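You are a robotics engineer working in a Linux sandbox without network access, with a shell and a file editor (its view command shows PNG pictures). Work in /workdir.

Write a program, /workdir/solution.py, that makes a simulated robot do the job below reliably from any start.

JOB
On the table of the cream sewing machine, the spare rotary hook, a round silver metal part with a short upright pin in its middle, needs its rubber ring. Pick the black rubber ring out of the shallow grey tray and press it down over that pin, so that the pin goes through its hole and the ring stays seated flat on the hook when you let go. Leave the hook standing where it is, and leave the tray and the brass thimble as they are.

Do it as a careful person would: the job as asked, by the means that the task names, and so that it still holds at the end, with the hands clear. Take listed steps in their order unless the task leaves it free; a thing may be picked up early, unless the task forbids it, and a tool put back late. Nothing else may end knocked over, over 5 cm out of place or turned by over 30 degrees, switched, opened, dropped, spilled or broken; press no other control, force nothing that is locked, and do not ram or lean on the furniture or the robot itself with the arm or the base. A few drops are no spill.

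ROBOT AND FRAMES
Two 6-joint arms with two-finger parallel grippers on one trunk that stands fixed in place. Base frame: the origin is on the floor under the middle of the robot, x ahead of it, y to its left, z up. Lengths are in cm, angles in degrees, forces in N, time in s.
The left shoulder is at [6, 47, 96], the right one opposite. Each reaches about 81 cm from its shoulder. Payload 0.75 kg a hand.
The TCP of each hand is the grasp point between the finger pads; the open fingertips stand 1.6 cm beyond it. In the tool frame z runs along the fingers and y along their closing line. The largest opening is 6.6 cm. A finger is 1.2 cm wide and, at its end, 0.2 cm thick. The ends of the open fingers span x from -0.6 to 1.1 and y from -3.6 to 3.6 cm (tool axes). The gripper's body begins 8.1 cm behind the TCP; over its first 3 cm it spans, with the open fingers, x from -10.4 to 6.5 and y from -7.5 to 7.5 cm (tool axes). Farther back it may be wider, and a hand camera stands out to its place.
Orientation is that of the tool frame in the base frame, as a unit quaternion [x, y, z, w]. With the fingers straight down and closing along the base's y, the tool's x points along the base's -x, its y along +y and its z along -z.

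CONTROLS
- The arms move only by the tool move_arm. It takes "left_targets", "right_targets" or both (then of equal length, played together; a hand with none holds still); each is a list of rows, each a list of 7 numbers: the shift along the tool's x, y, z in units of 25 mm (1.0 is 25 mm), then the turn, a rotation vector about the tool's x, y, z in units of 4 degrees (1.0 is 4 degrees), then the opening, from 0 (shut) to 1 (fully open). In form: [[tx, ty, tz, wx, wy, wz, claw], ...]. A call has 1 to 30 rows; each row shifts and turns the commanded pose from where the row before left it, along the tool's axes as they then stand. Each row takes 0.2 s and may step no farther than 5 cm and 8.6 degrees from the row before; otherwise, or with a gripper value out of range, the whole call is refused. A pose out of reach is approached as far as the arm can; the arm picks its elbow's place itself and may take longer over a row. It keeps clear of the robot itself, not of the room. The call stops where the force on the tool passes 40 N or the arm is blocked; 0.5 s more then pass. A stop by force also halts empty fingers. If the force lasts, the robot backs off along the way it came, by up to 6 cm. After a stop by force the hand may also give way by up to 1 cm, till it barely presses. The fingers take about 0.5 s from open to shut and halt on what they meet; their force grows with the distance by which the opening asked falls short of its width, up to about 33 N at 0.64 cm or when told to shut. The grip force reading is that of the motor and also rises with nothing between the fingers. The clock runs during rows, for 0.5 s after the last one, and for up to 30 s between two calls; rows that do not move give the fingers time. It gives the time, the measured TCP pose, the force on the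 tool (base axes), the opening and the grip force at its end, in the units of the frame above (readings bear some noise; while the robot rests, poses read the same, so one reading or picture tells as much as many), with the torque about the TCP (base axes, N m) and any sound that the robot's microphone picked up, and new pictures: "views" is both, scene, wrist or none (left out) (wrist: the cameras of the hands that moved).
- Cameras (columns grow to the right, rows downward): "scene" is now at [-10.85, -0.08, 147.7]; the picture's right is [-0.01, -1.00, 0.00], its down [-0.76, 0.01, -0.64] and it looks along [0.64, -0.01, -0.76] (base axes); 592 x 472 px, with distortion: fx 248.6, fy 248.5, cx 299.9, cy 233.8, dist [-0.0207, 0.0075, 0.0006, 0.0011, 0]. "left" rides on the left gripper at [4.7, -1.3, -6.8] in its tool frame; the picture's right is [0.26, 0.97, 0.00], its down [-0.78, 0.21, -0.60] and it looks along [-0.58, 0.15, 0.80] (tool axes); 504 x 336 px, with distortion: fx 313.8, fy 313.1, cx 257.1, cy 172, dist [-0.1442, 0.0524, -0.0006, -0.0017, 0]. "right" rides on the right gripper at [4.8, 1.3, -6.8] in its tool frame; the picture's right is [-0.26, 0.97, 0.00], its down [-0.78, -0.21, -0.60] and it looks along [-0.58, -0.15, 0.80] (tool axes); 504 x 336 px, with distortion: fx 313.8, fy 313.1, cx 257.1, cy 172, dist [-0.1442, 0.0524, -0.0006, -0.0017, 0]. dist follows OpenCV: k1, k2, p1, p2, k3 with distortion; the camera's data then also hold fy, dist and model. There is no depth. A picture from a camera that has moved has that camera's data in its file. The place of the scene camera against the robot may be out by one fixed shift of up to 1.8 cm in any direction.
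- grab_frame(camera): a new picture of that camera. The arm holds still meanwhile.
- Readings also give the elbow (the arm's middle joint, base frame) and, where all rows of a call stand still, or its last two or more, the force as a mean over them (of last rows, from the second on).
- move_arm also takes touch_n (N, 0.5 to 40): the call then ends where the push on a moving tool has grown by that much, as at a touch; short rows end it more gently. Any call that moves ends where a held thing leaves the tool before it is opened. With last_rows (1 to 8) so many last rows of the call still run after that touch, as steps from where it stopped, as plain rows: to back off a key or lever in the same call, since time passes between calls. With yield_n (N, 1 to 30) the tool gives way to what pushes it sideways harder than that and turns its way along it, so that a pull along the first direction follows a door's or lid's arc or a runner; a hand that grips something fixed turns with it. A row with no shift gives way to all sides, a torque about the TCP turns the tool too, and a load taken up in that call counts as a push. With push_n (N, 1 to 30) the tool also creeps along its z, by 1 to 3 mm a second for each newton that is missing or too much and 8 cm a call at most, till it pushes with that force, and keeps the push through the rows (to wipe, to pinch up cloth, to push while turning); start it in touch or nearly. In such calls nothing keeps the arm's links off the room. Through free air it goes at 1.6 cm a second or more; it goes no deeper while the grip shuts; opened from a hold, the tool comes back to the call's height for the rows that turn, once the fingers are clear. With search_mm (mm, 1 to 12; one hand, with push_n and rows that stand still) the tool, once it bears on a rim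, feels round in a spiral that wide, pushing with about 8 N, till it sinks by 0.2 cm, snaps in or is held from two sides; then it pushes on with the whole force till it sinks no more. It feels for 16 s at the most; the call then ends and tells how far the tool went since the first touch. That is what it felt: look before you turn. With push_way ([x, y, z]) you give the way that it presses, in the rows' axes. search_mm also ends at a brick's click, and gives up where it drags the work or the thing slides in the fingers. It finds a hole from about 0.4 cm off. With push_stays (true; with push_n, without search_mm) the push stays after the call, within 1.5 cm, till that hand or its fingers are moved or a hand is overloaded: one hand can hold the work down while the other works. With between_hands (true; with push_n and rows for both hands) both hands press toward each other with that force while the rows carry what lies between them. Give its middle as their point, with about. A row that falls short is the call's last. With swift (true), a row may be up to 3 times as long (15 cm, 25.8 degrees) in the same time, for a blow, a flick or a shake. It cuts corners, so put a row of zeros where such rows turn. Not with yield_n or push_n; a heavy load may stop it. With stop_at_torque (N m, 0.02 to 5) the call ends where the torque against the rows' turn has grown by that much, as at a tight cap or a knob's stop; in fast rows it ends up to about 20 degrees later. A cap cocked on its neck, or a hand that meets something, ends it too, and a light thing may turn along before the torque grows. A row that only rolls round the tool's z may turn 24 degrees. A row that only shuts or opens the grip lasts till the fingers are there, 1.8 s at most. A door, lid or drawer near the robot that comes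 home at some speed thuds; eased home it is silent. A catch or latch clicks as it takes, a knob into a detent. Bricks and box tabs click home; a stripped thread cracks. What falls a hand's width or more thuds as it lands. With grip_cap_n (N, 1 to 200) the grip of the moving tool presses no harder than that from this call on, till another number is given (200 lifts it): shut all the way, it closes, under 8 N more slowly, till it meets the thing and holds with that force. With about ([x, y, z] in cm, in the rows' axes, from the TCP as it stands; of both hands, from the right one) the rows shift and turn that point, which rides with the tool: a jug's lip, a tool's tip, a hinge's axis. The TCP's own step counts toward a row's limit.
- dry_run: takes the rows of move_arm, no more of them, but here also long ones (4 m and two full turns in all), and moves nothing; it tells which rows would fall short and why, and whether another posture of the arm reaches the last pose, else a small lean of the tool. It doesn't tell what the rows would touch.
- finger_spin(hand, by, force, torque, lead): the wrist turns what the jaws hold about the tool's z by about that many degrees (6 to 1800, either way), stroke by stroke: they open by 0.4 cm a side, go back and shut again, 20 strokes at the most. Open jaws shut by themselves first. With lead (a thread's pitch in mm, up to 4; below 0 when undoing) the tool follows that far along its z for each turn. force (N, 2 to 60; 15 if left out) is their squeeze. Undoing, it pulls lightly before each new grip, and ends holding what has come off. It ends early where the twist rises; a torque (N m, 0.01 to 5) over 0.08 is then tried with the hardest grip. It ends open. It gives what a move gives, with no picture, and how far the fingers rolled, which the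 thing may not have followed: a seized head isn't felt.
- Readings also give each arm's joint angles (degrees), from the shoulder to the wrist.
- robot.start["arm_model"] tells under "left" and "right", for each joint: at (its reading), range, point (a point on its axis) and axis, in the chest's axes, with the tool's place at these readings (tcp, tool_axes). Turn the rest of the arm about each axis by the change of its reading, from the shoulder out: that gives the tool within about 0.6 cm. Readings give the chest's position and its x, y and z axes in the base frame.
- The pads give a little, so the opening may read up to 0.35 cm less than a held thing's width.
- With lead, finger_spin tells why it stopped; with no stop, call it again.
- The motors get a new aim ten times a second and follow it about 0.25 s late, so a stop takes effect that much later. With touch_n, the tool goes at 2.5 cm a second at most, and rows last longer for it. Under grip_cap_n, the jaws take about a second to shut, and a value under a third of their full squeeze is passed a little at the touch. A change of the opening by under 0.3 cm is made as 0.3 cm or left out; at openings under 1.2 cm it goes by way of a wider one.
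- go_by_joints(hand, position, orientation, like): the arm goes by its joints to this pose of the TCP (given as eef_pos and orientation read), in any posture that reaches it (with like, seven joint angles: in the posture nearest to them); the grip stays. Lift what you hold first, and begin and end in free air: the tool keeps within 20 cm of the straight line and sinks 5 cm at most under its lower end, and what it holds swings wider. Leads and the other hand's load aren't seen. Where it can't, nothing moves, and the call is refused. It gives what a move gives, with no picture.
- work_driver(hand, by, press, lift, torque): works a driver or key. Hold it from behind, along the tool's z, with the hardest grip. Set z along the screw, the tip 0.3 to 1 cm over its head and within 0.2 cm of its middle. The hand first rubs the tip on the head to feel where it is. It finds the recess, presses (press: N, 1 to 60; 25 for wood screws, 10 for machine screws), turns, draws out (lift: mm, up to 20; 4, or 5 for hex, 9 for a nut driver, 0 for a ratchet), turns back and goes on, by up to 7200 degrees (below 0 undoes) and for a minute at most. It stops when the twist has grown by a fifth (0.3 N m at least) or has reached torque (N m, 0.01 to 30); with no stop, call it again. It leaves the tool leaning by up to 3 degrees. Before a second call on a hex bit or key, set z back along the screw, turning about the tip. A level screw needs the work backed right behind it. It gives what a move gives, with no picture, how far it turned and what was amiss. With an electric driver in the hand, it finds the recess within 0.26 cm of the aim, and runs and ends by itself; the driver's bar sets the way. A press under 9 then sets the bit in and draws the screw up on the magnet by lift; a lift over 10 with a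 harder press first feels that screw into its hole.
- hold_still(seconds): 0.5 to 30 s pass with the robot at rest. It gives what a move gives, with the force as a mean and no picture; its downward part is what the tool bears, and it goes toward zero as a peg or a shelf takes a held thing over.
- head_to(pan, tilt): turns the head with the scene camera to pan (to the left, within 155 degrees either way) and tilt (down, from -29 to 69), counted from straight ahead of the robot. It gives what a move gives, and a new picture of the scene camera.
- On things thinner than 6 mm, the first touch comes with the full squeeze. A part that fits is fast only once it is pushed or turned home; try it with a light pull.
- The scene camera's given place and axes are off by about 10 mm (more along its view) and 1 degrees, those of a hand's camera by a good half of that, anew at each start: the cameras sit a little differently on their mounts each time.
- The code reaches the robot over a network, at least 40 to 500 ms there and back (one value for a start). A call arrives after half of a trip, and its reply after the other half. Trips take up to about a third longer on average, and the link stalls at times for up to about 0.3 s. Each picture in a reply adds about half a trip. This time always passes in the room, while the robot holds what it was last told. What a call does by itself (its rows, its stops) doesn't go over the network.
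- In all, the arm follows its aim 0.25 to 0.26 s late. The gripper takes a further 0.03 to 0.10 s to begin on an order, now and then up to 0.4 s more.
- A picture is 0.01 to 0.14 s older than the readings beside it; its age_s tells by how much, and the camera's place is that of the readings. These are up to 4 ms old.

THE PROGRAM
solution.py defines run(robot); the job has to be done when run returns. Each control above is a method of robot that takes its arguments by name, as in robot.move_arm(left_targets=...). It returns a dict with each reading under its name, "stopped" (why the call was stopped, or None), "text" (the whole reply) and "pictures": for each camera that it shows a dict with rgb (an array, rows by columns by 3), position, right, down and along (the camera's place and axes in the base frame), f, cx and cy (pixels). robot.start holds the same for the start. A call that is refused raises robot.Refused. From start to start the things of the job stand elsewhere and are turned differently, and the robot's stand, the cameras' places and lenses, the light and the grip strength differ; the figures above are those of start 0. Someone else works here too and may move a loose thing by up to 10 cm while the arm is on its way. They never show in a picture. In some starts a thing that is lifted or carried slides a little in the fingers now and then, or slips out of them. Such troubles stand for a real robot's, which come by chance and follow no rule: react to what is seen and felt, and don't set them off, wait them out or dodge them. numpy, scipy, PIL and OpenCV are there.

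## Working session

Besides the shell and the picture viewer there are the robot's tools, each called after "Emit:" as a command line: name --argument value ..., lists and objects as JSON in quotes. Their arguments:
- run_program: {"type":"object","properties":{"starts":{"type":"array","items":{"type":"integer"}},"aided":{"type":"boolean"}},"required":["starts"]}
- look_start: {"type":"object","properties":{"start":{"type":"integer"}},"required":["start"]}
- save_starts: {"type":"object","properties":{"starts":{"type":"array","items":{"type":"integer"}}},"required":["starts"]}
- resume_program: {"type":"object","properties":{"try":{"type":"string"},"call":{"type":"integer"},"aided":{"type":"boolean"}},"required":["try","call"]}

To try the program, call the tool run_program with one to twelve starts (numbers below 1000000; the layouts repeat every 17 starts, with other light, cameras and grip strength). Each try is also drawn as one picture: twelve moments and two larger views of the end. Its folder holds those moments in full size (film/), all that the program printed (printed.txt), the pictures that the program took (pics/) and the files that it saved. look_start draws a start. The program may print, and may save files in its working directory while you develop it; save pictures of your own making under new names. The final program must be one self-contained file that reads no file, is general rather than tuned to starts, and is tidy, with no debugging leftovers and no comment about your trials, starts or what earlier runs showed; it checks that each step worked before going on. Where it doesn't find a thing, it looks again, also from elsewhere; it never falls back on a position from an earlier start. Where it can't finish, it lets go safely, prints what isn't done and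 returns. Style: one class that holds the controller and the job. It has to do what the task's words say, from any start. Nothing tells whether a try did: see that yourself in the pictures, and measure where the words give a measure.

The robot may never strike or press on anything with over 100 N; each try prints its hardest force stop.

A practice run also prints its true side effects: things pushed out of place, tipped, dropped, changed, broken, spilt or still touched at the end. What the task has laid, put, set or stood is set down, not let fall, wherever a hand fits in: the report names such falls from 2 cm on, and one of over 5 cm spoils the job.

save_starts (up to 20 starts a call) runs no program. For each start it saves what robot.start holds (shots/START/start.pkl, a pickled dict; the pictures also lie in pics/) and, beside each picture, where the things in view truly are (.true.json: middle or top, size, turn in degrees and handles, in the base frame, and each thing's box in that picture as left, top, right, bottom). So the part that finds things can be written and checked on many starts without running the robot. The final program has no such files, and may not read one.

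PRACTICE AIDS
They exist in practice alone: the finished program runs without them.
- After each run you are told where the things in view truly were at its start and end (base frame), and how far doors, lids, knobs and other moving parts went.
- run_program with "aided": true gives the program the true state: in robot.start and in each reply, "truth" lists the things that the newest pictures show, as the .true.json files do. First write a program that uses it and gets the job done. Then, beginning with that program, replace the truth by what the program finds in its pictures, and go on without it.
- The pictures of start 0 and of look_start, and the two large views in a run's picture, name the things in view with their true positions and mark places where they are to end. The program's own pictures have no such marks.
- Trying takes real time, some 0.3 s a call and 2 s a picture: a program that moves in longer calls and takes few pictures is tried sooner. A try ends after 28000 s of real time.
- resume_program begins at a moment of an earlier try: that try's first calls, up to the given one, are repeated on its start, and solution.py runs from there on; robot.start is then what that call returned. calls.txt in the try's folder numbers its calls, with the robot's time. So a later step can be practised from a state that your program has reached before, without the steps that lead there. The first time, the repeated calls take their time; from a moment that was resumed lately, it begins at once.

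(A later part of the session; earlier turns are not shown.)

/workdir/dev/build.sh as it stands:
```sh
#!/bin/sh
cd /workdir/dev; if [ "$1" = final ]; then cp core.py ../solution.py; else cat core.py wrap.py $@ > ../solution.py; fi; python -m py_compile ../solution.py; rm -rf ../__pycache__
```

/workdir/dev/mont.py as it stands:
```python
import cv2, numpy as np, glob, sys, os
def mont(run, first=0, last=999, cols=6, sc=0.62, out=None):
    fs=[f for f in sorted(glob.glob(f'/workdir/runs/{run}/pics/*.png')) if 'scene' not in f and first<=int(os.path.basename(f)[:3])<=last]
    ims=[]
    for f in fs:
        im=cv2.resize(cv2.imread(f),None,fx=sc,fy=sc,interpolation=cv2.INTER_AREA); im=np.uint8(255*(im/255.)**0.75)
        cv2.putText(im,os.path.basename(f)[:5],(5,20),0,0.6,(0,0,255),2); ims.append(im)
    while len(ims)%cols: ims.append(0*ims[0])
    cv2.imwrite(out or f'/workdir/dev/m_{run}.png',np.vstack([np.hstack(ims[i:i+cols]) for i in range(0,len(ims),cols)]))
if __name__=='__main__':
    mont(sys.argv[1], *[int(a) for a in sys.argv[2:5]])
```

Emit:
run_program --starts '[8,9,10,11,12,13,14,15]' --aided true

```text
start 8: the program ran to its end; ended at 141 s after 80 calls; force stops 0; side effects: none; picture: runs/030_start8/film.png
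truly, at the start (base frame, cm): new winder tyre middle [49.0, 4.8, 73.7], turned -90.0 degrees; new rotary hook middle [37.9, 15.5, 74.4], turned 124.0 degrees; new thimble middle [42.0, -11.2, 74.0], turned -90.0 degrees; coverstitch machine foot lifter middle [64.9, -6.3, 92.2], turned to 70.0 degrees (shut 0.0, open 70.0); label tray middle [49.0, 4.8, 73.5], turned 0.0 degrees; coverstitch machine needle bar middle [67.0, -15.0, 88.6], slid to 0.0 (shut 0.0, open 2.4); coverstitch machine presser foot middle [67.0, -13.5, 86.3], slid to 1.2 (shut 0.0, open 1.2); coverstitch machine feed dog middle [67.0, -14.9, 81.6], slid to 0.0 (shut -0.6, open 0.6); coverstitch machine first tension knob middle [76.0, -19.1, 100.5], turned to 90.0 degrees (shut 0.0, open 180.0)
truly, at the end (base frame, cm): new winder tyre middle [38.1, 15.5, 74.9], turned -89.0 degrees; new rotary hook middle [38.1, 15.4, 74.4], turned 124.0 degrees; new thimble middle [42.0, -11.2, 74.0], turned -90.0 degrees; label tray middle [48.9, 4.8, 73.5], turned 0.0 degrees; coverstitch machine presser foot middle [67.0, -13.5, 86.3], slid to 1.2 (shut 0.0, open 1.2); coverstitch machine foot lifter middle [64.9, -6.3, 92.2], turned to 70.0 degrees (shut 0.0, open 70.0)
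truly, parts that move: coverstitch machine foot lifter turns from 0 (shut) to 70 (open) degrees: 70 at the start, 70 to 70 on the way, 70 at the end; coverstitch machine needle bar slides from 0 (shut) to 24 (open) mm: 0 at the start, 0 to 0 on the way, 0 at the end; coverstitch machine presser foot slides from 0 (shut) to 12 (open) mm: 12 at the start, 12 to 12 on the way, 12 at the end; coverstitch machine feed dog slides from -6 (shut) to 6 (open) mm: 0 at the start, 0 to 0 on the way, 0 at the end; coverstitch machine first tension knob turns from 0 (shut) to 180 (open) degrees: 90 at the start, 90 to 90 on the way, 90 at the end
SHIFT hook approach [0. 9. 0.]
Done: the ring is seated on the hook.
left Fmax 31 LOST:carry:hook [ring not brought over pin] [None]

start 9: the program ran to its end; ended at 79 s after 47 calls; force stops 0; side effects: none; picture: runs/030_start9/film.png
truly, at the start (base frame, cm): new winder tyre middle [49.2, 0.0, 73.7], turned -90.0 degrees; new rotary hook middle [39.6, 11.3, 74.4], turned -172.0 degrees; new thimble middle [42.2, -16.0, 74.0], turned -90.0 degrees; label tray middle [49.2, 0.0, 73.5], turned 0.0 degrees; coverstitch machine foot lifter middle [69.9, -1.3, 92.2], turned to 70.0 degrees (shut 0.0, open 70.0); coverstitch machine needle bar middle [72.0, -10.0, 88.6], slid to 0.0 (shut 0.0, open 2.4); coverstitch machine presser foot middle [72.0, -8.5, 86.3], slid to 1.2 (shut 0.0, open 1.2)
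truly, at the end (base frame, cm): new winder tyre middle [39.8, 11.2, 74.9], turned -90.0 degrees; new rotary hook middle [39.8, 11.0, 74.4], turned -172.0 degrees; new thimble middle [42.2, -16.0, 74.0], turned -90.0 degrees
truly, parts that move: coverstitch machine foot lifter turns from 0 (shut) to 70 (open) degrees: 70 at the start, 70 to 70 on the way, 70 at the end; coverstitch machine needle bar slides from 0 (shut) to 24 (open) mm: 0 at the start, 0 to 0 on the way, 0 at the end; coverstitch machine presser foot slides from 0 (shut) to 12 (open) mm: 12 at the start, 12 to 12 on the way, 12 at the end; coverstitch machine looper cover turns from 0 (shut) to 85 (open) degrees: 0 at the start, 0 to 0 on the way, 0 at the end; coverstitch machine first tension knob turns from 0 (shut) to 180 (open) degrees: 90 at the start, 90 to 90 on the way, 90 at the end; coverstitch machine feed dog slides from -6 (shut) to 6 (open) mm: 0 at the start, 0 to 0 on the way, 0 at the end; coverstitch machine second tension knob turns from 0 (shut) to 180 (open) degrees: 90 at the start, 90 to 90 on the way, 90 at the end
SHIFT hook approach [0. 3. 0.]
Done: the ring is seated on the hook.
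left Fmax 30 [None]

start 10: the program ran to its end; ended at 143 s after 77 calls; force stops 0; side effects: none; picture: runs/030_start10/film.png
truly, at the start (base frame, cm): new winder tyre middle [54.0, -7.4, 73.7], turned -90.0 degrees; new rotary hook middle [36.1, 0.2, 74.4], turned -141.0 degrees; new thimble middle [47.0, -23.4, 74.0], turned -90.0 degrees; label tray middle [54.0, -7.4, 73.5], turned 0.0 degrees; coverstitch machine needle bar middle [72.0, -10.0, 88.6], slid to 0.0 (shut 0.0, open 2.4); coverstitch machine presser foot middle [72.0, -8.5, 86.3], slid to 1.2 (shut 0.0, open 1.2); coverstitch machine feed dog middle [72.0, -9.9, 81.6], slid to 0.0 (shut -0.6, open 0.6); coverstitch machine foot lifter middle [69.9, -1.3, 92.2], turned to 70.0 degrees (shut 0.0, open 70.0); coverstitch machine first tension knob middle [81.0, -14.1, 100.5], turned to 90.0 degrees (shut 0.0, open 180.0)
truly, at the end (base frame, cm): new winder tyre middle [36.1, 0.3, 74.9], turned -95.0 degrees; new rotary hook middle [36.0, 0.2, 74.4], turned -141.0 degrees; new thimble middle [47.0, -23.4, 74.0], turned -90.0 degrees; label tray middle [54.4, -7.7, 73.5], turned 1.0 degrees
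truly, parts that move: coverstitch machine needle bar slides from 0 (shut) to 24 (open) mm: 0 at the start, 0 to 0 on the way, 0 at the end; coverstitch machine presser foot slides from 0 (shut) to 12 (open) mm: 12 at the start, 12 to 12 on the way, 12 at the end; coverstitch machine feed dog slides from -6 (shut) to 6 (open) mm: 0 at the start, 0 to 0 on the way, 0 at the end; coverstitch machine foot lifter turns from 0 (shut) to 70 (open) degrees: 70 at the start, 70 to 70 on the way, 70 at the end; coverstitch machine first tension knob turns from 0 (shut) to 180 (open) degrees: 90 at the start, 90 to 90 on the way, 90 at the end; coverstitch machine looper cover turns from 0 (shut) to 85 (open) degrees: 0 at the start, 0 to 0 on the way, 0 at the end
SHIFT ring straddle [0. 7. 0.]
Done: the ring is seated on the hook.
right Fmax 31 LOST:straddle:ring [ring not gripped] G-20,0 [ring not gripped] G20,0 [None]

start 11: the program ran to its end; ended at 96 s after 52 calls; force stops 0; side effects: none; picture: runs/030_start11/film.png
truly, at the start (base frame, cm): new winder tyre middle [50.9, 5.0, 73.7], turned -90.0 degrees; new rotary hook middle [42.5, 2.7, 74.4], turned -159.0 degrees; label tray middle [50.9, 5.0, 73.5], turned 0.0 degrees; coverstitch machine foot lifter middle [69.9, 3.7, 92.2], turned to 70.0 degrees (shut 0.0, open 70.0); new thimble middle [43.9, -11.0, 74.0], turned -90.0 degrees; coverstitch machine presser foot middle [72.0, -3.5, 86.3], slid to 1.2 (shut 0.0, open 1.2); coverstitch machine needle bar middle [72.0, -5.0, 88.6], slid to 0.0 (shut 0.0, open 2.4)
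truly, at the end (base frame, cm): new winder tyre middle [42.5, 2.5, 74.9], turned -59.0 degrees; new rotary hook middle [42.6, 2.6, 74.4], turned -159.0 degrees; new thimble middle [43.9, -11.0, 74.0], turned -90.0 degrees; label tray middle [50.8, 5.0, 73.5], turned 0.0 degrees
truly, parts that move: coverstitch machine foot lifter turns from 0 (shut) to 70 (open) degrees: 70 at the start, 70 to 70 on the way, 70 at the end; coverstitch machine presser foot slides from 0 (shut) to 12 (open) mm: 12 at the start, 12 to 12 on the way, 12 at the end; coverstitch machine needle bar slides from 0 (shut) to 24 (open) mm: 0 at the start, 0 to 0 on the way, 0 at the end; coverstitch machine feed dog slides from -6 (shut) to 6 (open) mm: 0 at the start, 0 to 0 on the way, 0 at the end; coverstitch machine first tension knob turns from 0 (shut) to 180 (open) degrees: 90 at the start, 90 to 90 on the way, 90 at the end; coverstitch machine looper cover turns from 0 (shut) to 85 (open) degrees: 0 at the start, 0 to 0 on the way, 0 at the end; coverstitch machine second tension knob turns from 0 (shut) to 180 (open) degrees: 90 at the start, 90 to 90 on the way, 90 at the end
SHIFT ring straddle [0.  2.5 0. ]
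Done: the ring is seated on the hook.
left Fmax 31 G-40,0 [None]

start 12: the program ran to its end; ended at 176 s after 91 calls; force stops 0; side effects: none; picture: runs/030_start12/film.png
truly, at the start (base frame, cm): new winder tyre middle [53.0, -5.0, 73.7], turned -90.0 degrees; new rotary hook middle [31.5, -2.9, 74.4], turned -100.0 degrees; new thimble middle [46.0, -21.0, 74.0], turned -90.0 degrees; coverstitch machine needle bar middle [67.0, -15.0, 88.6], slid to 0.0 (shut 0.0, open 2.4); coverstitch machine presser foot middle [67.0, -13.5, 86.3], slid to 1.2 (shut 0.0, open 1.2); coverstitch machine foot lifter middle [64.9, -6.3, 92.2], turned to 70.0 degrees (shut 0.0, open 70.0); coverstitch machine feed dog middle [67.0, -14.9, 81.6], slid to 0.0 (shut -0.6, open 0.6); coverstitch machine first tension knob middle [76.0, -19.1, 100.5], turned to 90.0 degrees (shut 0.0, open 180.0); label tray middle [53.0, -5.0, 73.5], turned 0.0 degrees; coverstitch machine looper cover middle [79.0, -22.2, 77.2], turned to 0.0 degrees (shut 0.0, open 85.0)
truly, at the end (base frame, cm): new winder tyre middle [31.5, -2.9, 74.9], turned -58.0 degrees; new rotary hook middle [31.6, -2.8, 74.4], turned -100.0 degrees; new thimble middle [46.0, -21.0, 74.0], turned -90.0 degrees; coverstitch machine presser foot middle [67.0, -13.5, 86.3], slid to 1.2 (shut 0.0, open 1.2); label tray middle [53.1, -5.3, 73.5], turned 1.0 degrees; coverstitch machine foot lifter middle [64.9, -6.3, 92.2], turned to 70.0 degrees (shut 0.0, open 70.0)
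truly, parts that move: coverstitch machine needle bar slides from 0 (shut) to 24 (open) mm: 0 at the start, 0 to 0 on the way, 0 at the end; coverstitch machine presser foot slides from 0 (shut) to 12 (open) mm: 12 at the start, 12 to 12 on the way, 12 at the end; coverstitch machine foot lifter turns from 0 (shut) to 70 (open) degrees: 70 at the start, 70 to 70 on the way, 70 at the end; coverstitch machine feed dog slides from -6 (shut) to 6 (open) mm: 0 at the start, 0 to 0 on the way, 0 at the end; coverstitch machine first tension knob turns from 0 (shut) to 180 (open) degrees: 90 at the start, 90 to 90 on the way, 90 at the end; coverstitch machine looper cover turns from 0 (shut) to 85 (open) degrees: 0 at the start, 0 to 0 on the way, 0 at the end; coverstitch machine stitch dial turns from 0 (shut) to 140 (open) degrees: 70 at the start, 70 to 70 on the way, 70 at the end
SHIFT hook thread [0. 4. 0.]
Done: the ring is seated on the hook.
right Fmax 31 LOST:carry:hook [ring not brought over pin] [None]

start 13: the program ran to its end; ended at 148 s after 72 calls; force stops 0; side effects: none; picture: runs/030_start13/film.png
truly, at the start (base frame, cm): new winder tyre middle [54.0, 2.2, 73.7], turned -90.0 degrees; new rotary hook middle [36.0, -7.4, 74.4], turned -24.0 degrees; new thimble middle [47.0, -13.8, 74.0], turned -90.0 degrees; label tray middle [54.0, 2.2, 73.5], turned 0.0 degrees; coverstitch machine foot lifter middle [69.9, -6.3, 92.2], turned to 70.0 degrees (shut 0.0, open 70.0); coverstitch machine needle bar middle [72.0, -15.0, 88.6], slid to 0.0 (shut 0.0, open 2.4); coverstitch machine presser foot middle [72.0, -13.5, 86.3], slid to 1.2 (shut 0.0, open 1.2); coverstitch machine first tension knob middle [81.0, -19.1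, 100.5], turned to 90.0 degrees (shut 0.0, open 180.0)
truly, at the end (base frame, cm): new winder tyre middle [36.0, -7.5, 74.9], turned -102.0 degrees; new rotary hook middle [35.9, -7.4, 74.4], turned -24.0 degrees; new thimble middle [47.0, -13.8, 74.0], turned -90.0 degrees
truly, parts that move: coverstitch machine foot lifter turns from 0 (shut) to 70 (open) degrees: 70 at the start, 70 to 70 on the way, 70 at the end; coverstitch machine needle bar slides from 0 (shut) to 24 (open) mm: 0 at the start, 0 to 0 on the way, 0 at the end; coverstitch machine presser foot slides from 0 (shut) to 12 (open) mm: 12 at the start, 12 to 12 on the way, 12 at the end; coverstitch machine first tension knob turns from 0 (shut) to 180 (open) degrees: 90 at the start, 90 to 90 on the way, 90 at the end; coverstitch machine looper cover turns from 0 (shut) to 85 (open) degrees: 0 at the start, 0 to 0 on the way, 0 at the end; coverstitch machine feed dog slides from -6 (shut) to 6 (open) mm: 0 at the start, 0 to 0 on the way, 0 at the end
SHIFT ring choose_hand [ 0. 10.  0.]
Done: the ring is seated on the hook.
left Fmax 30 LOST:inspect:ring LOST:inspect:ring [ring not made out from close by] [None]

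start 14: the program ran to its end; ended at 132 s after 67 calls; force stops 0; side effects: none; picture: runs/030_start14/film.png
truly, at the start (base frame, cm): new winder tyre middle [49.0, -3.5, 73.7], turned -90.0 degrees; new rotary hook middle [39.9, -0.7, 74.4], turned 24.0 degrees; new thimble middle [42.0, -19.5, 74.0], turned -90.0 degrees; label tray middle [49.0, -3.5, 73.5], turned 0.0 degrees; coverstitch machine foot lifter middle [64.9, -1.3, 92.2], turned to 70.0 degrees (shut 0.0, open 70.0); coverstitch machine needle bar middle [67.0, -10.0, 88.6], slid to 0.0 (shut 0.0, open 2.4); coverstitch machine presser foot middle [67.0, -8.5, 86.3], slid to 1.2 (shut 0.0, open 1.2); coverstitch machine first tension knob middle [76.0, -14.1, 100.5], turned to 90.0 degrees (shut 0.0, open 180.0)
truly, at the end (base frame, cm): new winder tyre middle [40.0, -0.6, 74.9], turned -81.0 degrees; new rotary hook middle [40.1, -0.5, 74.4], turned 24.0 degrees; new thimble middle [42.0, -19.5, 74.0], turned -90.0 degrees; label tray middle [49.0, -3.5, 73.5], turned 0.0 degrees
truly, parts that move: coverstitch machine foot lifter turns from 0 (shut) to 70 (open) degrees: 70 at the start, 70 to 70 on the way, 70 at the end; coverstitch machine needle bar slides from 0 (shut) to 24 (open) mm: 0 at the start, 0 to 0 on the way, 0 at the end; coverstitch machine presser foot slides from 0 (shut) to 12 (open) mm: 12 at the start, 12 to 12 on the way, 12 at the end; coverstitch machine first tension knob turns from 0 (shut) to 180 (open) degrees: 90 at the start, 90 to 90 on the way, 90 at the end; coverstitch machine feed dog slides from -6 (shut) to 6 (open) mm: 0 at the start, 0 to 0 on the way, 0 at the end; coverstitch machine looper cover turns from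 0 (shut) to 85 (open) degrees: 0 at the start, 0 to 0 on the way, 0 at the end
SHIFT hook choose_hand [ 0. 10.  0.]
Done: the ring is seated on the hook.
right Fmax 26 LOST:inspect:hook LOST:inspect:hook [hook not made out from close by] [None]

start 15: the program ran to its end; ended at 161 s after 87 calls; force stops 0; side effects: none; picture: runs/030_start15/film.png
truly, at the start (base frame, cm): new winder tyre middle [44.0, 13.8, 73.7], turned -90.0 degrees; new rotary hook middle [30.4, 4.1, 74.4], turned 80.0 degrees; new thimble middle [37.0, -2.2, 74.0], turned -90.0 degrees; coverstitch machine foot lifter middle [59.9, -1.3, 92.2], turned to 70.0 degrees (shut 0.0, open 70.0); coverstitch machine needle bar middle [62.0, -10.0, 88.6], slid to 0.0 (shut 0.0, open 2.4); coverstitch machine presser foot middle [62.0, -8.5, 86.3], slid to 1.2 (shut 0.0, open 1.2); label tray middle [44.0, 13.8, 73.5], turned 0.0 degrees; coverstitch machine feed dog middle [62.0, -9.9, 81.6], slid to 0.0 (shut -0.6, open 0.6); coverstitch machine first tension knob middle [71.0, -14.1, 100.5], turned to 90.0 degrees (shut 0.0, open 180.0)
truly, at the end (base frame, cm): new winder tyre middle [30.3, 4.0, 74.9], turned -119.0 degrees; new rotary hook middle [30.3, 4.1, 74.4], turned 81.0 degrees; label tray middle [44.0, 13.8, 73.5], turned 0.0 degrees; new thimble middle [37.0, -2.2, 74.0], turned -90.0 degrees; coverstitch machine presser foot middle [62.0, -8.5, 86.3], slid to 1.2 (shut 0.0, open 1.2); coverstitch machine feed dog middle [62.0, -9.9, 81.6], slid to 0.0 (shut -0.6, open 0.6); coverstitch machine foot lifter middle [59.9, -1.3, 92.2], turned to 70.0 degrees (shut 0.0, open 70.0)
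truly, parts that move: coverstitch machine foot lifter turns from 0 (shut) to 70 (open) degrees: 70 at the start, 70 to 70 on the way, 70 at the end; coverstitch machine needle bar slides from 0 (shut) to 24 (open) mm: 0 at the start, 0 to 0 on the way, 0 at the end; coverstitch machine presser foot slides from 0 (shut) to 12 (open) mm: 12 at the start, 12 to 12 on the way, 12 at the end; coverstitch machine feed dog slides from -6 (shut) to 6 (open) mm: 0 at the start, 0 to 0 on the way, 0 at the end; coverstitch machine first tension knob turns from 0 (shut) to 180 (open) degrees: 90 at the start, 90 to 90 on the way, 90 at the end; coverstitch machine looper cover turns from 0 (shut) to 85 (open) degrees: 0 at the start, 0 to 0 on the way, 0 at the end
SHIFT hook approach [0.  5.5 0. ]
Done: the ring is seated on the hook.
left Fmax 23 LOST:carry:hook [ring not brought over pin] [None]
```

```bash
cd /workdir/dev && ./build.sh final
```

```text
(no output)
```

```bash
cd /workdir/dev && ./build.sh inject.py
```

```text
(no output)
```

Emit:
run_program --starts '[130,131]' --aided true

```text
start 130: the program ran to its end; ended at 559 s after 299 calls; force stops 0; side effects: none; picture: runs/031_start130/film.png
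truly, at the start (base frame, cm): new winder tyre middle [50.9, 5.0, 73.7], turned -90.0 degrees; new rotary hook middle [42.5, 2.7, 74.4], turned -159.0 degrees; new thimble middle [43.9, -11.0, 74.0], turned -90.0 degrees; label tray middle [50.9, 5.0, 73.5], turned 0.0 degrees; coverstitch machine foot lifter middle [69.9, 3.7, 92.2], turned to 70.0 degrees (shut 0.0, open 70.0); coverstitch machine needle bar middle [72.0, -5.0, 88.6], slid to 0.0 (shut 0.0, open 2.4); coverstitch machine presser foot middle [72.0, -3.5, 86.3], slid to 1.2 (shut 0.0, open 1.2)
truly, at the end (base frame, cm): new winder tyre middle [42.5, 2.3, 74.9], turned 103.0 degrees; new rotary hook middle [42.5, 2.2, 74.4], turned -161.0 degrees; new thimble middle [43.9, -11.0, 74.0], turned -90.0 degrees
truly, parts that move: coverstitch machine foot lifter turns from 0 (shut) to 70 (open) degrees: 70 at the start, 70 to 70 on the way, 70 at the end; coverstitch machine needle bar slides from 0 (shut) to 24 (open) mm: 0 at the start, 0 to 0 on the way, 0 at the end; coverstitch machine presser foot slides from 0 (shut) to 12 (open) mm: 12 at the start, 12 to 12 on the way, 12 at the end; coverstitch machine feed dog slides from -6 (shut) to 6 (open) mm: 0 at the start, 0 to 0 on the way, 0 at the end; coverstitch machine first tension knob turns from 0 (shut) to 180 (open) degrees: 90 at the start, 90 to 90 on the way, 90 at the end; coverstitch machine looper cover turns from 0 (shut) to 85 (open) degrees: 0 at the start, 0 to 0 on the way, 0 at the end
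corner [47.9, 10.6, 73.7] 0 -> Done: the ring is seated on the hook.
    13 [42.5, 2.6, 74.9] [42.5, 2.6] [50.9, 5.0] G40,-1 [ring not gripped squarely] [None]
on rim out [45.1, 7.0, 73.9] 32 -> Done: the ring is seated on the hook.
    44 [42.4, 2.4, 74.9] [42.5, 2.5] [52.3, 5.0] G30,-1 [ring not gripped] G40,1 [ring not gripped squarely] [None]
on rim in [48.2, 2.6, 74.1] 20 -> Done: the ring is seated on the hook.
    84 [42.5, 2.3, 74.9] [42.5, 2.2] [53.9, 4.7] G30,1 [ring not gripped] G0,1 [ring not gripped squarely] G40,0 [None]

start 131: the program ran to its end; ended at 520 s after 287 calls; force stops 0; side effects: none; picture: runs/031_start131/film.png
truly, at the start (base frame, cm): new winder tyre middle [53.0, -5.0, 73.7], turned -90.0 degrees; new rotary hook middle [31.5, -2.9, 74.4], turned -100.0 degrees; new thimble middle [46.0, -21.0, 74.0], turned -90.0 degrees; coverstitch machine foot lifter middle [64.9, -6.3, 92.2], turned to 70.0 degrees (shut 0.0, open 70.0); coverstitch machine needle bar middle [67.0, -15.0, 88.6], slid to 0.0 (shut 0.0, open 2.4); coverstitch machine presser foot middle [67.0, -13.5, 86.3], slid to 1.2 (shut 0.0, open 1.2); label tray middle [53.0, -5.0, 73.5], turned 0.0 degrees; coverstitch machine feed dog middle [67.0, -14.9, 81.6], slid to 0.0 (shut -0.6, open 0.6); coverstitch machine first tension knob middle [76.0, -19.1, 100.5], turned to 90.0 degrees (shut 0.0, open 180.0)
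truly, at the end (base frame, cm): new winder tyre middle [31.7, -2.7, 74.9], turned 80.0 degrees; new rotary hook middle [31.7, -2.6, 74.4], turned -98.0 degrees; new thimble middle [46.0, -21.0, 74.0], turned -90.0 degrees; coverstitch machine presser foot middle [67.0, -13.5, 86.3], slid to 1.2 (shut 0.0, open 1.2); coverstitch machine foot lifter middle [64.9, -6.3, 92.2], turned to 70.0 degrees (shut 0.0, open 70.0)
truly, parts that move: coverstitch machine foot lifter turns from 0 (shut) to 70 (open) degrees: 70 at the start, 70 to 70 on the way, 70 at the end; coverstitch machine needle bar slides from 0 (shut) to 24 (open) mm: 0 at the start, 0 to 0 on the way, 0 at the end; coverstitch machine presser foot slides from 0 (shut) to 12 (open) mm: 12 at the start, 12 to 12 on the way, 12 at the end; coverstitch machine feed dog slides from -6 (shut) to 6 (open) mm: 0 at the start, 0 to 0 on the way, 0 at the end; coverstitch machine first tension knob turns from 0 (shut) to 180 (open) degrees: 90 at the start, 90 to 90 on the way, 90 at the end; coverstitch machine looper cover turns from 0 (shut) to 85 (open) degrees: 0 at the start, 0 to 0 on the way, 0 at the end; coverstitch machine third tension knob turns from 0 (shut) to 180 (open) degrees: 90 at the start, 90 to 90 on the way, 90 at the end
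corner [50.0, -10.5, 73.7] 0 -> Done: the ring is seated on the hook.
    15 [31.5, -3.0, 74.9] [31.5, -2.8] [54.0, -4.6] G0,1 [ring not gripped] G-30,1 [ring not gripped squarely] [None]
on rim out [48.5, -6.3, 74.0] 36 -> Done: the ring is seated on the hook.
    59 [31.5, -3.0, 74.9] [31.6, -2.9] [53.9, -4.6] G-40,-1 [ring not gripped squarely] [None]
on rim in [49.9, -2.2, 74.1] 18 -> Done: the ring is seated on the hook.
    90 [31.7, -2.7, 74.9] [31.7, -2.6] [53.8, -4.6] G-30,0 [ring not gripped] G-50,0 [None]
```

```bash
cd /workdir/dev && ./build.sh final; cmp ../solution.py ../runs/025_start302/solution.py && echo "final file unchanged"
```

```text
final file unchanged
```

Emit:
run_program --starts '[51000,68001,85002,102003,119004,136005,153006,170007,187010,204012,221013,238016]'

```text
start 51000: the program ran to its end; ended at 105 s after 53 calls; force stops 0; side effects: none; picture: runs/032_start51000/film.png
truly, at the start (base frame, cm): new winder tyre middle [49.0, -7.7, 73.7], turned -90.0 degrees; new rotary hook middle [30.6, -14.9, 74.4], turned -157.0 degrees; new thimble middle [42.0, -23.7, 74.0], turned -90.0 degrees; coverstitch machine needle bar middle [67.0, -10.0, 88.6], slid to 0.0 (shut 0.0, open 2.4); coverstitch machine foot lifter middle [64.9, -1.3, 92.2], turned to 70.0 degrees (shut 0.0, open 70.0); label tray middle [49.0, -7.7, 73.5], turned 0.0 degrees; coverstitch machine presser foot middle [67.0, -8.5, 86.3], slid to 1.2 (shut 0.0, open 1.2); coverstitch machine first tension knob middle [76.0, -14.1, 100.5], turned to 90.0 degrees (shut 0.0, open 180.0)
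truly, at the end (base frame, cm): new winder tyre middle [30.7, -15.1, 74.9], turned -81.0 degrees; new rotary hook middle [30.6, -14.9, 74.4], turned -157.0 degrees; new thimble middle [42.0, -23.7, 74.0], turned -90.0 degrees; label tray middle [49.0, -7.7, 73.5], turned 0.0 degrees
truly, parts that move: coverstitch machine needle bar slides from 0 (shut) to 24 (open) mm: 0 at the start, 0 to 0 on the way, 0 at the end; coverstitch machine foot lifter turns from 0 (shut) to 70 (open) degrees: 70 at the start, 70 to 70 on the way, 70 at the end; coverstitch machine presser foot slides from 0 (shut) to 12 (open) mm: 12 at the start, 12 to 12 on the way, 12 at the end; coverstitch machine first tension knob turns from 0 (shut) to 180 (open) degrees: 90 at the start, 90 to 90 on the way, 90 at the end; coverstitch machine feed dog slides from -6 (shut) to 6 (open) mm: 0 at the start, 0 to 0 on the way, 0 at the end; coverstitch machine looper cover turns from 0 (shut) to 85 (open) degrees: 0 at the start, 0 to 0 on the way, 0 at the end
Done: the ring is seated on the hook.

start 68001: the program ran to its end; ended at 84 s after 42 calls; force stops 0; side effects: none; picture: runs/032_start68001/film.png
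truly, at the start (base frame, cm): new winder tyre middle [39.0, 5.0, 73.7], turned -90.0 degrees; new rotary hook middle [28.5, 17.0, 74.4], turned 95.0 degrees; new thimble middle [32.0, -11.0, 74.0], turned -90.0 degrees; label tray middle [39.0, 5.0, 73.5], turned 0.0 degrees; coverstitch machine foot lifter middle [59.9, 3.7, 92.2], turned to 70.0 degrees (shut 0.0, open 70.0); coverstitch machine needle bar middle [62.0, -5.0, 88.6], slid to 0.0 (shut 0.0, open 2.4); coverstitch machine presser foot middle [62.0, -3.5, 86.3], slid to 1.2 (shut 0.0, open 1.2); coverstitch machine feed dog middle [62.0, -4.9, 81.6], slid to 0.0 (shut -0.6, open 0.6); coverstitch machine first tension knob middle [71.0, -9.1, 100.5], turned to 90.0 degrees (shut 0.0, open 180.0)
truly, at the end (base frame, cm): new winder tyre middle [28.4, 17.1, 74.9], turned -91.0 degrees; new rotary hook middle [28.5, 17.0, 74.4], turned 95.0 degrees; new thimble middle [32.0, -11.0, 74.0], turned -90.0 degrees; label tray middle [39.0, 5.0, 73.5], turned 0.0 degrees; coverstitch machine foot lifter middle [59.9, 3.7, 92.2], turned to 70.0 degrees (shut 0.0, open 70.0)
truly, parts that move: coverstitch machine foot lifter turns from 0 (shut) to 70 (open) degrees: 70 at the start, 70 to 70 on the way, 70 at the end; coverstitch machine needle bar slides from 0 (shut) to 24 (open) mm: 0 at the start, 0 to 0 on the way, 0 at the end; coverstitch machine presser foot slides from 0 (shut) to 12 (open) mm: 12 at the start, 12 to 12 on the way, 12 at the end; coverstitch machine feed dog slides from -6 (shut) to 6 (open) mm: 0 at the start, 0 to 0 on the way, 0 at the end; coverstitch machine first tension knob turns from 0 (shut) to 180 (open) degrees: 90 at the start, 90 to 90 on the way, 90 at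 the end; coverstitch machine looper cover turns from 0 (shut) to 85 (open) degrees: 0 at the start, 0 to 0 on the way, 0 at the end; coverstitch machine second tension knob turns from 0 (shut) to 180 (open) degrees: 90 at the start, 90 to 90 on the way, 90 at the end
Done: the ring is seated on the hook.

start 85002: the program ran to its end; ended at 94 s after 46 calls; force stops 0; side effects: none; picture: runs/032_start85002/film.png
truly, at the start (base frame, cm): new winder tyre middle [49.0, 11.4, 73.7], turned -90.0 degrees; new rotary hook middle [39.7, 20.7, 74.4], turned -158.0 degrees; label tray middle [49.0, 11.4, 73.5], turned 0.0 degrees; new thimble middle [42.0, -4.6, 74.0], turned -90.0 degrees; coverstitch machine foot lifter middle [64.9, -1.3, 92.2], turned to 70.0 degrees (shut 0.0, open 70.0); coverstitch machine presser foot middle [67.0, -8.5, 86.3], slid to 1.2 (shut 0.0, open 1.2)
truly, at the end (base frame, cm): new winder tyre middle [39.6, 20.8, 74.9], turned -88.0 degrees; new rotary hook middle [39.7, 20.7, 74.4], turned -158.0 degrees; label tray middle [49.1, 11.4, 73.5], turned 0.0 degrees; new thimble middle [42.0, -4.6, 74.0], turned -90.0 degrees
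truly, parts that move: coverstitch machine foot lifter turns from 0 (shut) to 70 (open) degrees: 70 at the start, 70 to 70 on the way, 70 at the end; coverstitch machine presser foot slides from 0 (shut) to 12 (open) mm: 12 at the start, 12 to 12 on the way, 12 at the end; coverstitch machine looper cover turns from 0 (shut) to 85 (open) degrees: 0 at the start, 0 to 0 on the way, 0 at the end
Done: the ring is seated on the hook.

start 102003: the program ran to its end; ended at 76 s after 42 calls; force stops 0; side effects: none; picture: runs/032_start102003/film.png
truly, at the start (base frame, cm): new winder tyre middle [44.0, 3.3, 73.7], turned -90.0 degrees; new rotary hook middle [31.2, 14.8, 74.4], turned -137.0 degrees; coverstitch machine foot lifter middle [59.9, -6.3, 92.2], turned to 70.0 degrees (shut 0.0, open 70.0); new thimble middle [37.0, -12.7, 74.0], turned -90.0 degrees; label tray middle [44.0, 3.3, 73.5], turned 0.0 degrees; coverstitch machine presser foot middle [62.0, -13.5, 86.3], slid to 1.2 (shut 0.0, open 1.2)
truly, at the end (base frame, cm): new winder tyre middle [31.2, 15.1, 74.9], turned -92.0 degrees; new rotary hook middle [31.2, 15.0, 74.4], turned -137.0 degrees; new thimble middle [37.0, -12.7, 74.0], turned -90.0 degrees; coverstitch machine needle bar middle [62.0, -15.0, 88.6], slid to 0.0 (shut 0.0, open 2.4); coverstitch machine presser foot middle [62.0, -13.5, 86.3], slid to 1.2 (shut 0.0, open 1.2); coverstitch machine foot lifter middle [59.9, -6.3, 92.2], turned to 70.0 degrees (shut 0.0, open 70.0); coverstitch machine feed dog middle [62.0, -14.9, 81.6], slid to 0.0 (shut -0.6, open 0.6); label tray middle [44.0, 3.3, 73.5], turned 0.0 degrees; coverstitch machine first tension knob middle [71.0, -19.1, 100.5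], turned to 90.0 degrees (shut 0.0, open 180.0)
truly, parts that move: coverstitch machine foot lifter turns from 0 (shut) to 70 (open) degrees: 70 at the start, 70 to 70 on the way, 70 at the end; coverstitch machine presser foot slides from 0 (shut) to 12 (open) mm: 12 at the start, 12 to 12 on the way, 12 at the end; coverstitch machine looper cover turns from 0 (shut) to 85 (open) degrees: 0 at the start, 0 to 0 on the way, 0 at the end; coverstitch machine needle bar slides from 0 (shut) to 24 (open) mm: 0 at the start, 0 to 0 on the way, 0 at the end; coverstitch machine feed dog slides from -6 (shut) to 6 (open) mm: 0 at the start, 0 to 0 on the way, 0 at the end; coverstitch machine first tension knob turns from 0 (shut) to 180 (open) degrees: 90 at the start, 90 to 90 on the way, 90 at the end
Done: the ring is seated on the hook.

start 119004: the program ran to its end; ended at 95 s after 47 calls; force stops 0; side effects: none; picture: runs/032_start119004/film.png
truly, at the start (base frame, cm): new winder tyre middle [49.0, 5.6, 73.7], turned -90.0 degrees; new rotary hook middle [37.4, 14.9, 74.4], turned -119.0 degrees; new thimble middle [42.0, -10.4, 74.0], turned -90.0 degrees; coverstitch machine foot lifter middle [64.9, -6.3, 92.2], turned to 70.0 degrees (shut 0.0, open 70.0); label tray middle [49.0, 5.6, 73.5], turned 0.0 degrees; coverstitch machine needle bar middle [67.0, -15.0, 88.6], slid to 0.0 (shut 0.0, open 2.4); coverstitch machine presser foot middle [67.0, -13.5, 86.3], slid to 1.2 (shut 0.0, open 1.2)
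truly, at the end (base frame, cm): new winder tyre middle [37.3, 15.1, 74.9], turned -94.0 degrees; new rotary hook middle [37.3, 15.0, 74.4], turned -119.0 degrees; new thimble middle [42.0, -10.4, 74.0], turned -90.0 degrees; label tray middle [48.9, 5.6, 73.5], turned 0.0 degrees; coverstitch machine presser foot middle [67.0, -13.5, 86.3], slid to 1.2 (shut 0.0, open 1.2); coverstitch machine foot lifter middle [64.9, -6.3, 92.2], turned to 70.0 degrees (shut 0.0, open 70.0)
truly, parts that move: coverstitch machine foot lifter turns from 0 (shut) to 70 (open) degrees: 70 at the start, 70 to 70 on the way, 70 at the end; coverstitch machine needle bar slides from 0 (shut) to 24 (open) mm: 0 at the start, 0 to 0 on the way, 0 at the end; coverstitch machine presser foot slides from 0 (shut) to 12 (open) mm: 12 at the start, 12 to 12 on the way, 12 at the end; coverstitch machine looper cover turns from 0 (shut) to 85 (open) degrees: 0 at the start, 0 to 0 on the way, 0 at the end
Done: the ring is seated on the hook.

start 136005: the program ran to its end; ended at 94 s after 52 calls; force stops 0; side effects: none; picture: runs/032_start136005/film.png
truly, at the start (base frame, cm): new winder tyre middle [49.0, 9.3, 73.7], turned -90.0 degrees; new rotary hook middle [31.3, -1.1, 74.4], turned 51.0 degrees; new thimble middle [42.0, -6.7, 74.0], turned -90.0 degrees; coverstitch machine foot lifter middle [64.9, -6.3, 92.2], turned to 70.0 degrees (shut 0.0, open 70.0); label tray middle [49.0, 9.3, 73.5], turned 0.0 degrees; coverstitch machine needle bar middle [67.0, -15.0, 88.6], slid to 0.0 (shut 0.0, open 2.4); coverstitch machine presser foot middle [67.0, -13.5, 86.3], slid to 1.2 (shut 0.0, open 1.2)
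truly, at the end (base frame, cm): new winder tyre middle [31.6, -1.3, 74.9], turned -120.0 degrees; new rotary hook middle [31.4, -1.2, 74.4], turned 52.0 degrees; new thimble middle [42.0, -6.7, 74.0], turned -90.0 degrees; label tray middle [49.0, 9.3, 73.5], turned 0.0 degrees; coverstitch machine presser foot middle [67.0, -13.5, 86.3], slid to 1.2 (shut 0.0, open 1.2); coverstitch machine foot lifter middle [64.9, -6.3, 92.2], turned to 70.0 degrees (shut 0.0, open 70.0)
truly, parts that move: coverstitch machine foot lifter turns from 0 (shut) to 70 (open) degrees: 70 at the start, 70 to 70 on the way, 70 at the end; coverstitch machine needle bar slides from 0 (shut) to 24 (open) mm: 0 at the start, 0 to 0 on the way, 0 at the end; coverstitch machine presser foot slides from 0 (shut) to 12 (open) mm: 12 at the start, 12 to 12 on the way, 12 at the end; coverstitch machine feed dog slides from -6 (shut) to 6 (open) mm: 0 at the start, 0 to 0 on the way, 0 at the end; coverstitch machine looper cover turns from 0 (shut) to 85 (open) degrees: 0 at the start, 0 to 0 on the way, 0 at the end
Done: the ring is seated on the hook.

start 153006: the program ran to its end; ended at 81 s after 46 calls; force stops 0; side effects: none; picture: runs/032_start153006/film.png
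truly, at the start (base frame, cm): new winder tyre middle [46.8, 0.0, 73.7], turned -90.0 degrees; new rotary hook middle [36.7, 4.3, 74.4], turned -95.0 degrees; label tray middle [46.8, 0.0, 73.5], turned 0.0 degrees; new thimble middle [39.8, -16.0, 74.0], turned -90.0 degrees; coverstitch machine foot lifter middle [69.9, -1.3, 92.2], turned to 70.0 degrees (shut 0.0, open 70.0)
truly, at the end (base frame, cm): new winder tyre middle [36.8, 4.2, 74.9], turned -95.0 degrees; new rotary hook middle [36.7, 4.3, 74.4], turned -95.0 degrees; new thimble middle [39.8, -16.0, 74.0], turned -90.0 degrees; label tray middle [46.8, 0.0, 73.5], turned 0.0 degrees
truly, parts that move: coverstitch machine foot lifter turns from 0 (shut) to 70 (open) degrees: 70 at the start, 70 to 70 on the way, 70 at the end; coverstitch machine needle bar slides from 0 (shut) to 24 (open) mm: 0 at the start, 0 to 0 on the way, 0 at the end; coverstitch machine presser foot slides from 0 (shut) to 12 (open) mm: 12 at the start, 12 to 12 on the way, 12 at the end; coverstitch machine feed dog slides from -6 (shut) to 6 (open) mm: 0 at the start, 0 to 0 on the way, 0 at the end; coverstitch machine first tension knob turns from 0 (shut) to 180 (open) degrees: 90 at the start, 90 to 90 on the way, 90 at the end; coverstitch machine looper cover turns from 0 (shut) to 85 (open) degrees: 0 at the start, 0 to 0 on the way, 0 at the end
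Done: the ring is seated on the hook.

start 170007: the program ran to its end; ended at 89 s after 42 calls; force stops 0; side effects: none; picture: runs/032_start170007/film.png
truly, at the start (base frame, cm): new winder tyre middle [49.0, 20.8, 73.7], turned -90.0 degrees; new rotary hook middle [33.7, 19.7, 74.4], turned 155.0 degrees; new thimble middle [42.0, 4.8, 74.0], turned -90.0 degrees; coverstitch machine needle bar middle [67.0, -5.0, 88.6], slid to 0.0 (shut 0.0, open 2.4); coverstitch machine presser foot middle [67.0, -3.5, 86.3], slid to 1.2 (shut 0.0, open 1.2); label tray middle [49.0, 20.8, 73.5], turned 0.0 degrees; coverstitch machine feed dog middle [67.0, -4.9, 81.6], slid to 0.0 (shut -0.6, open 0.6); coverstitch machine first tension knob middle [76.0, -9.1, 100.5], turned to 90.0 degrees (shut 0.0, open 180.0)
truly, at the end (base frame, cm): new winder tyre middle [33.7, 19.8, 74.9], turned -109.0 degrees; new rotary hook middle [33.6, 19.9, 74.4], turned 155.0 degrees; label tray middle [49.0, 20.8, 73.5], turned 0.0 degrees; new thimble middle [42.0, 4.8, 74.0], turned -90.0 degrees
truly, parts that move: coverstitch machine needle bar slides from 0 (shut) to 24 (open) mm: 0 at the start, 0 to 0 on the way, 0 at the end; coverstitch machine presser foot slides from 0 (shut) to 12 (open) mm: 12 at the start, 12 to 12 on the way, 12 at the end; coverstitch machine feed dog slides from -6 (shut) to 6 (open) mm: 0 at the start, 0 to 0 on the way, 0 at the end; coverstitch machine first tension knob turns from 0 (shut) to 180 (open) degrees: 90 at the start, 90 to 90 on the way, 90 at the end; coverstitch machine looper cover turns from 0 (shut) to 85 (open) degrees: 0 at the start, 0 to 0 on the way, 0 at the end
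Done: the ring is seated on the hook.

start 187010: the program ran to its end; ended at 100 s after 47 calls; force stops 0; side effects: none; picture: runs/032_start187010/film.png
truly, at the start (base frame, cm): new winder tyre middle [54.0, -7.4, 73.7], turned -90.0 degrees; new rotary hook middle [36.1, 0.2, 74.4], turned -141.0 degrees; new thimble middle [47.0, -23.4, 74.0], turned -90.0 degrees; label tray middle [54.0, -7.4, 73.5], turned 0.0 degrees; coverstitch machine foot lifter middle [69.9, -1.3, 92.2], turned to 70.0 degrees (shut 0.0, open 70.0); coverstitch machine needle bar middle [72.0, -10.0, 88.6], slid to 0.0 (shut 0.0, open 2.4); coverstitch machine presser foot middle [72.0, -8.5, 86.3], slid to 1.2 (shut 0.0, open 1.2)
truly, at the end (base frame, cm): new winder tyre middle [36.2, 0.2, 74.9], turned -61.0 degrees; new rotary hook middle [36.1, 0.1, 74.4], turned -140.0 degrees; new thimble middle [47.0, -23.4, 74.0], turned -90.0 degrees; label tray middle [54.0, -7.4, 73.5], turned 0.0 degrees
truly, parts that move: coverstitch machine foot lifter turns from 0 (shut) to 70 (open) degrees: 70 at the start, 70 to 70 on the way, 70 at the end; coverstitch machine needle bar slides from 0 (shut) to 24 (open) mm: 0 at the start, 0 to 0 on the way, 0 at the end; coverstitch machine presser foot slides from 0 (shut) to 12 (open) mm: 12 at the start, 12 to 12 on the way, 12 at the end; coverstitch machine first tension knob turns from 0 (shut) to 180 (open) degrees: 90 at the start, 90 to 90 on the way, 90 at the end; coverstitch machine looper cover turns from 0 (shut) to 85 (open) degrees: 0 at the start, 0 to 0 on the way, 0 at the end; coverstitch machine feed dog slides from -6 (shut) to 6 (open) mm: 0 at the start, 0 to 0 on the way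, 0 at the end
Done: the ring is seated on the hook.

start 204012: the program ran to its end; ended at 91 s after 48 calls; force stops 0; side effects: none; picture: runs/032_start204012/film.png
truly, at the start (base frame, cm): new winder tyre middle [53.0, -5.0, 73.7], turned -90.0 degrees; new rotary hook middle [31.5, -2.9, 74.4], turned -100.0 degrees; new thimble middle [46.0, -21.0, 74.0], turned -90.0 degrees; coverstitch machine foot lifter middle [64.9, -6.3, 92.2], turned to 70.0 degrees (shut 0.0, open 70.0); coverstitch machine presser foot middle [67.0, -13.5, 86.3], slid to 1.2 (shut 0.0, open 1.2); coverstitch machine first tension knob middle [76.0, -19.1, 100.5], turned to 90.0 degrees (shut 0.0, open 180.0); label tray middle [53.0, -5.0, 73.5], turned 0.0 degrees
truly, at the end (base frame, cm): new winder tyre middle [31.9, -2.9, 74.9], turned -72.0 degrees; new rotary hook middle [31.7, -2.9, 74.4], turned -100.0 degrees; new thimble middle [46.0, -21.0, 74.0], turned -90.0 degrees; coverstitch machine presser foot middle [67.0, -13.5, 86.3], slid to 1.2 (shut 0.0, open 1.2); label tray middle [53.0, -5.0, 73.5], turned 0.0 degrees; coverstitch machine foot lifter middle [64.9, -6.3, 92.2], turned to 70.0 degrees (shut 0.0, open 70.0)
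truly, parts that move: coverstitch machine foot lifter turns from 0 (shut) to 70 (open) degrees: 70 at the start, 70 to 70 on the way, 70 at the end; coverstitch machine presser foot slides from 0 (shut) to 12 (open) mm: 12 at the start, 12 to 12 on the way, 12 at the end; coverstitch machine first tension knob turns from 0 (shut) to 180 (open) degrees: 90 at the start, 90 to 90 on the way, 90 at the end; coverstitch machine feed dog slides from -6 (shut) to 6 (open) mm: 0 at the start, 0 to 0 on the way, 0 at the end; coverstitch machine needle bar slides from 0 (shut) to 24 (open) mm: 0 at the start, 0 to 0 on the way, 0 at the end; coverstitch machine looper cover turns from 0 (shut) to 85 (open) degrees: 0 at the start, 0 to 0 on the way, 0 at the end
Done: the ring is seated on the hook.

start 221013: the program ran to its end; ended at 343 s after 157 calls; force stops 0; side effects: rotary hook was pushed out of place; picture: runs/032_start221013/film.png
truly, at the start (base frame, cm): new winder tyre middle [54.0, 2.2, 73.7], turned -90.0 degrees; new rotary hook middle [36.0, -7.4, 74.4], turned -24.0 degrees; new thimble middle [47.0, -13.8, 74.0], turned -90.0 degrees; label tray middle [54.0, 2.2, 73.5], turned 0.0 degrees; coverstitch machine foot lifter middle [69.9, -6.3, 92.2], turned to 70.0 degrees (shut 0.0, open 70.0); coverstitch machine needle bar middle [72.0, -15.0, 88.6], slid to 0.0 (shut 0.0, open 2.4); coverstitch machine presser foot middle [72.0, -13.5, 86.3], slid to 1.2 (shut 0.0, open 1.2)
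truly, at the end (base frame, cm): new winder tyre middle [41.0, -5.7, 74.9], turned -127.0 degrees; new rotary hook middle [41.1, -5.7, 74.4], turned -39.0 degrees; new thimble middle [47.0, -13.8, 74.0], turned -90.0 degrees
truly, parts that move: coverstitch machine foot lifter turns from 0 (shut) to 70 (open) degrees: 70 at the start, 70 to 70 on the way, 70 at the end; coverstitch machine needle bar slides from 0 (shut) to 24 (open) mm: 0 at the start, 0 to 0 on the way, 0 at the end; coverstitch machine presser foot slides from 0 (shut) to 12 (open) mm: 12 at the start, 12 to 12 on the way, 12 at the end; coverstitch machine first tension knob turns from 0 (shut) to 180 (open) degrees: 90 at the start, 90 to 90 on the way, 90 at the end; coverstitch machine looper cover turns from 0 (shut) to 85 (open) degrees: 0 at the start, 0 to 0 on the way, 0 at the end; coverstitch machine feed dog slides from -6 (shut) to 6 (open) mm: 0 at the start, 0 to 0 on the way, 0 at the end
Done: the ring is seated on the hook.

start 238016: the program ran to its end; ended at 80 s after 46 calls; force stops 0; side effects: none; picture: runs/032_start238016/film.png
truly, at the start (base frame, cm): new winder tyre middle [54.0, -5.2, 73.7], turned -90.0 degrees; new rotary hook middle [39.5, -11.5, 74.4], turned 114.0 degrees; new thimble middle [47.0, -21.2, 74.0], turned -90.0 degrees; label tray middle [54.0, -5.2, 73.5], turned 0.0 degrees; coverstitch machine foot lifter middle [69.9, -1.3, 92.2], turned to 70.0 degrees (shut 0.0, open 70.0); coverstitch machine needle bar middle [72.0, -10.0, 88.6], slid to 0.0 (shut 0.0, open 2.4); coverstitch machine presser foot middle [72.0, -8.5, 86.3], slid to 1.2 (shut 0.0, open 1.2)
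truly, at the end (base frame, cm): new winder tyre middle [39.7, -11.4, 74.9], turned -83.0 degrees; new rotary hook middle [39.8, -11.3, 74.4], turned 116.0 degrees; new thimble middle [47.0, -21.2, 74.0], turned -90.0 degrees; label tray middle [54.0, -5.2, 73.5], turned 0.0 degrees
truly, parts that move: coverstitch machine foot lifter turns from 0 (shut) to 70 (open) degrees: 70 at the start, 70 to 70 on the way, 70 at the end; coverstitch machine needle bar slides from 0 (shut) to 24 (open) mm: 0 at the start, 0 to 0 on the way, 0 at the end; coverstitch machine presser foot slides from 0 (shut) to 12 (open) mm: 12 at the start, 12 to 12 on the way, 12 at the end; coverstitch machine first tension knob turns from 0 (shut) to 180 (open) degrees: 90 at the start, 90 to 90 on the way, 90 at the end; coverstitch machine looper cover turns from 0 (shut) to 85 (open) degrees: 0 at the start, 0 to 0 on the way, 0 at the end; coverstitch machine feed dog slides from -6 (shut) to 6 (open) mm: 0 at the start, 0 to 0 on the way, 0 at the end; coverstitch machine second tension knob turns from 0 (shut) to 180 (open) degrees: 90 at the start, 90 to 90 on the way, 90 at the end
Done: the ring is seated on the hook.
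```

```bash
cd /workdir && python3 - <<'E'
import sys; sys.path.insert(0,'dev')
from mont import mont
mont('032_start221013',1,100,7,0.55,'dev/ma.png'); mont('032_start221013',101,300,7,0.55,'dev/mb.png')
E
awk '{printf "%s:%s%s ", $1,$2,substr($4,1,1)}' runs/032_start221013/calls.txt; cat runs/032_start221013/pics/$(ls runs/032_start221013/pics | grep json | sed -n 20p)
```

```text
1:3.7m 2:3.9g 3:10.7m 4:10.9g 5:16.5m 6:16.8g 7:22.5m 8:22.7g 9:28.8m 10:32.6m 11:32.8g 12:36.3m 13:36.5g 14:39.3m 15:39.5g 16:44.4m 17:44.7g 18:48.7m 19:48.9g 20:51.7m 21:51.9g 22:53.0g 23:55.3m 24:55.6g 25:58.7m 26:59.0g 27:62.1m 28:62.3g 29:64.9m 30:67.0m 31:72.8m 32:73.1g 33:75.7m 34:76.0g 35:78.6m 36:78.8g 37:81.5m 38:81.8g 39:84.4m 40:84.7g 41:87.3m 42:87.6g 43:91.1m 44:91.3g 45:94.1m 46:94.3g 47:96.7m 48:97.9m 49:99.6m 50:101.8m 51:103.7m 52:104.0g 53:108.4m 54:108.7g 55:114.1m 56:114.3g 57:120.6m 58:120.9g 59:127.2m 60:127.5g 61:133.8m 62:134.1g 63:140.2m 64:140.4g 65:146.7m 66:146.9g 67:149.6g 68:153.1m 69:153.3g 70:158.8m 71:160.8m 72:165.5m 73:167.7m 74:167.9g 75:171.4m 76:171.7g 77:175.2m 78:175.4g 79:179.3m 80:179.5g 81:183.8m 82:188.0m 83:188.2g 84:193.6m 85:193.8g 86:196.6m 87:196.9g 88:197.9g 89:200.3m 90:200.5g 91:205.1m 92:205.3g 93:210.7m 94:211.0g 95:216.0m 96:218.0m 97:220.6m 98:220.8g 99:227.7m 100:231.2m 101:233.0m 102:235.2m 103:237.7m 104:242.5m 105:244.7m 106:244.9g 107:250.0m 108:250.2g 109:255.5m 110:260.1m 111:260.3g 112:263.8m 113:264.1g 114:266.9m 115:267.1g 116:269.5m 117:273.0m 118:273.3g 119:276.7m 120:276.9g 121:279.7m 122:279.9g 123:280.9g 124:283.3m 125:283.5g 126:286.4m 127:286.6g 128:289.9m 129:290.1g 130:293.0m 131:295.1m 132:299.7m 133:299.9g 134:303.2m 135:303.5g 136:306.2m 137:306.5g 138:309.6m 139:309.8g 140:312.9m 141:313.2g 142:315.8m 143:316.1g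 144:318.8m 145:319.0g 146:321.7m 147:322.0g 148:325.6m 149:325.8g 150:328.1m 151:329.3m 152:331.1m 153:333.2m 154:335.2m 155:335.4g 156:338.1m 157:342.7m {"position": [32.63, -0.02, 82.33], "right": [0.7166, 0.6705, -0.1917], "down": [0.4622, -0.2509, 0.8506], "along": [0.5223, -0.6982, -0.4898], "f": 313.8, "cx": 257.1, "cy": 172.0, "fy": 313.1, "dist": [-0.1442, 0.0524, -0.0006, -0.0017, 0], "model": "radial", "age_s": 0.024}
```

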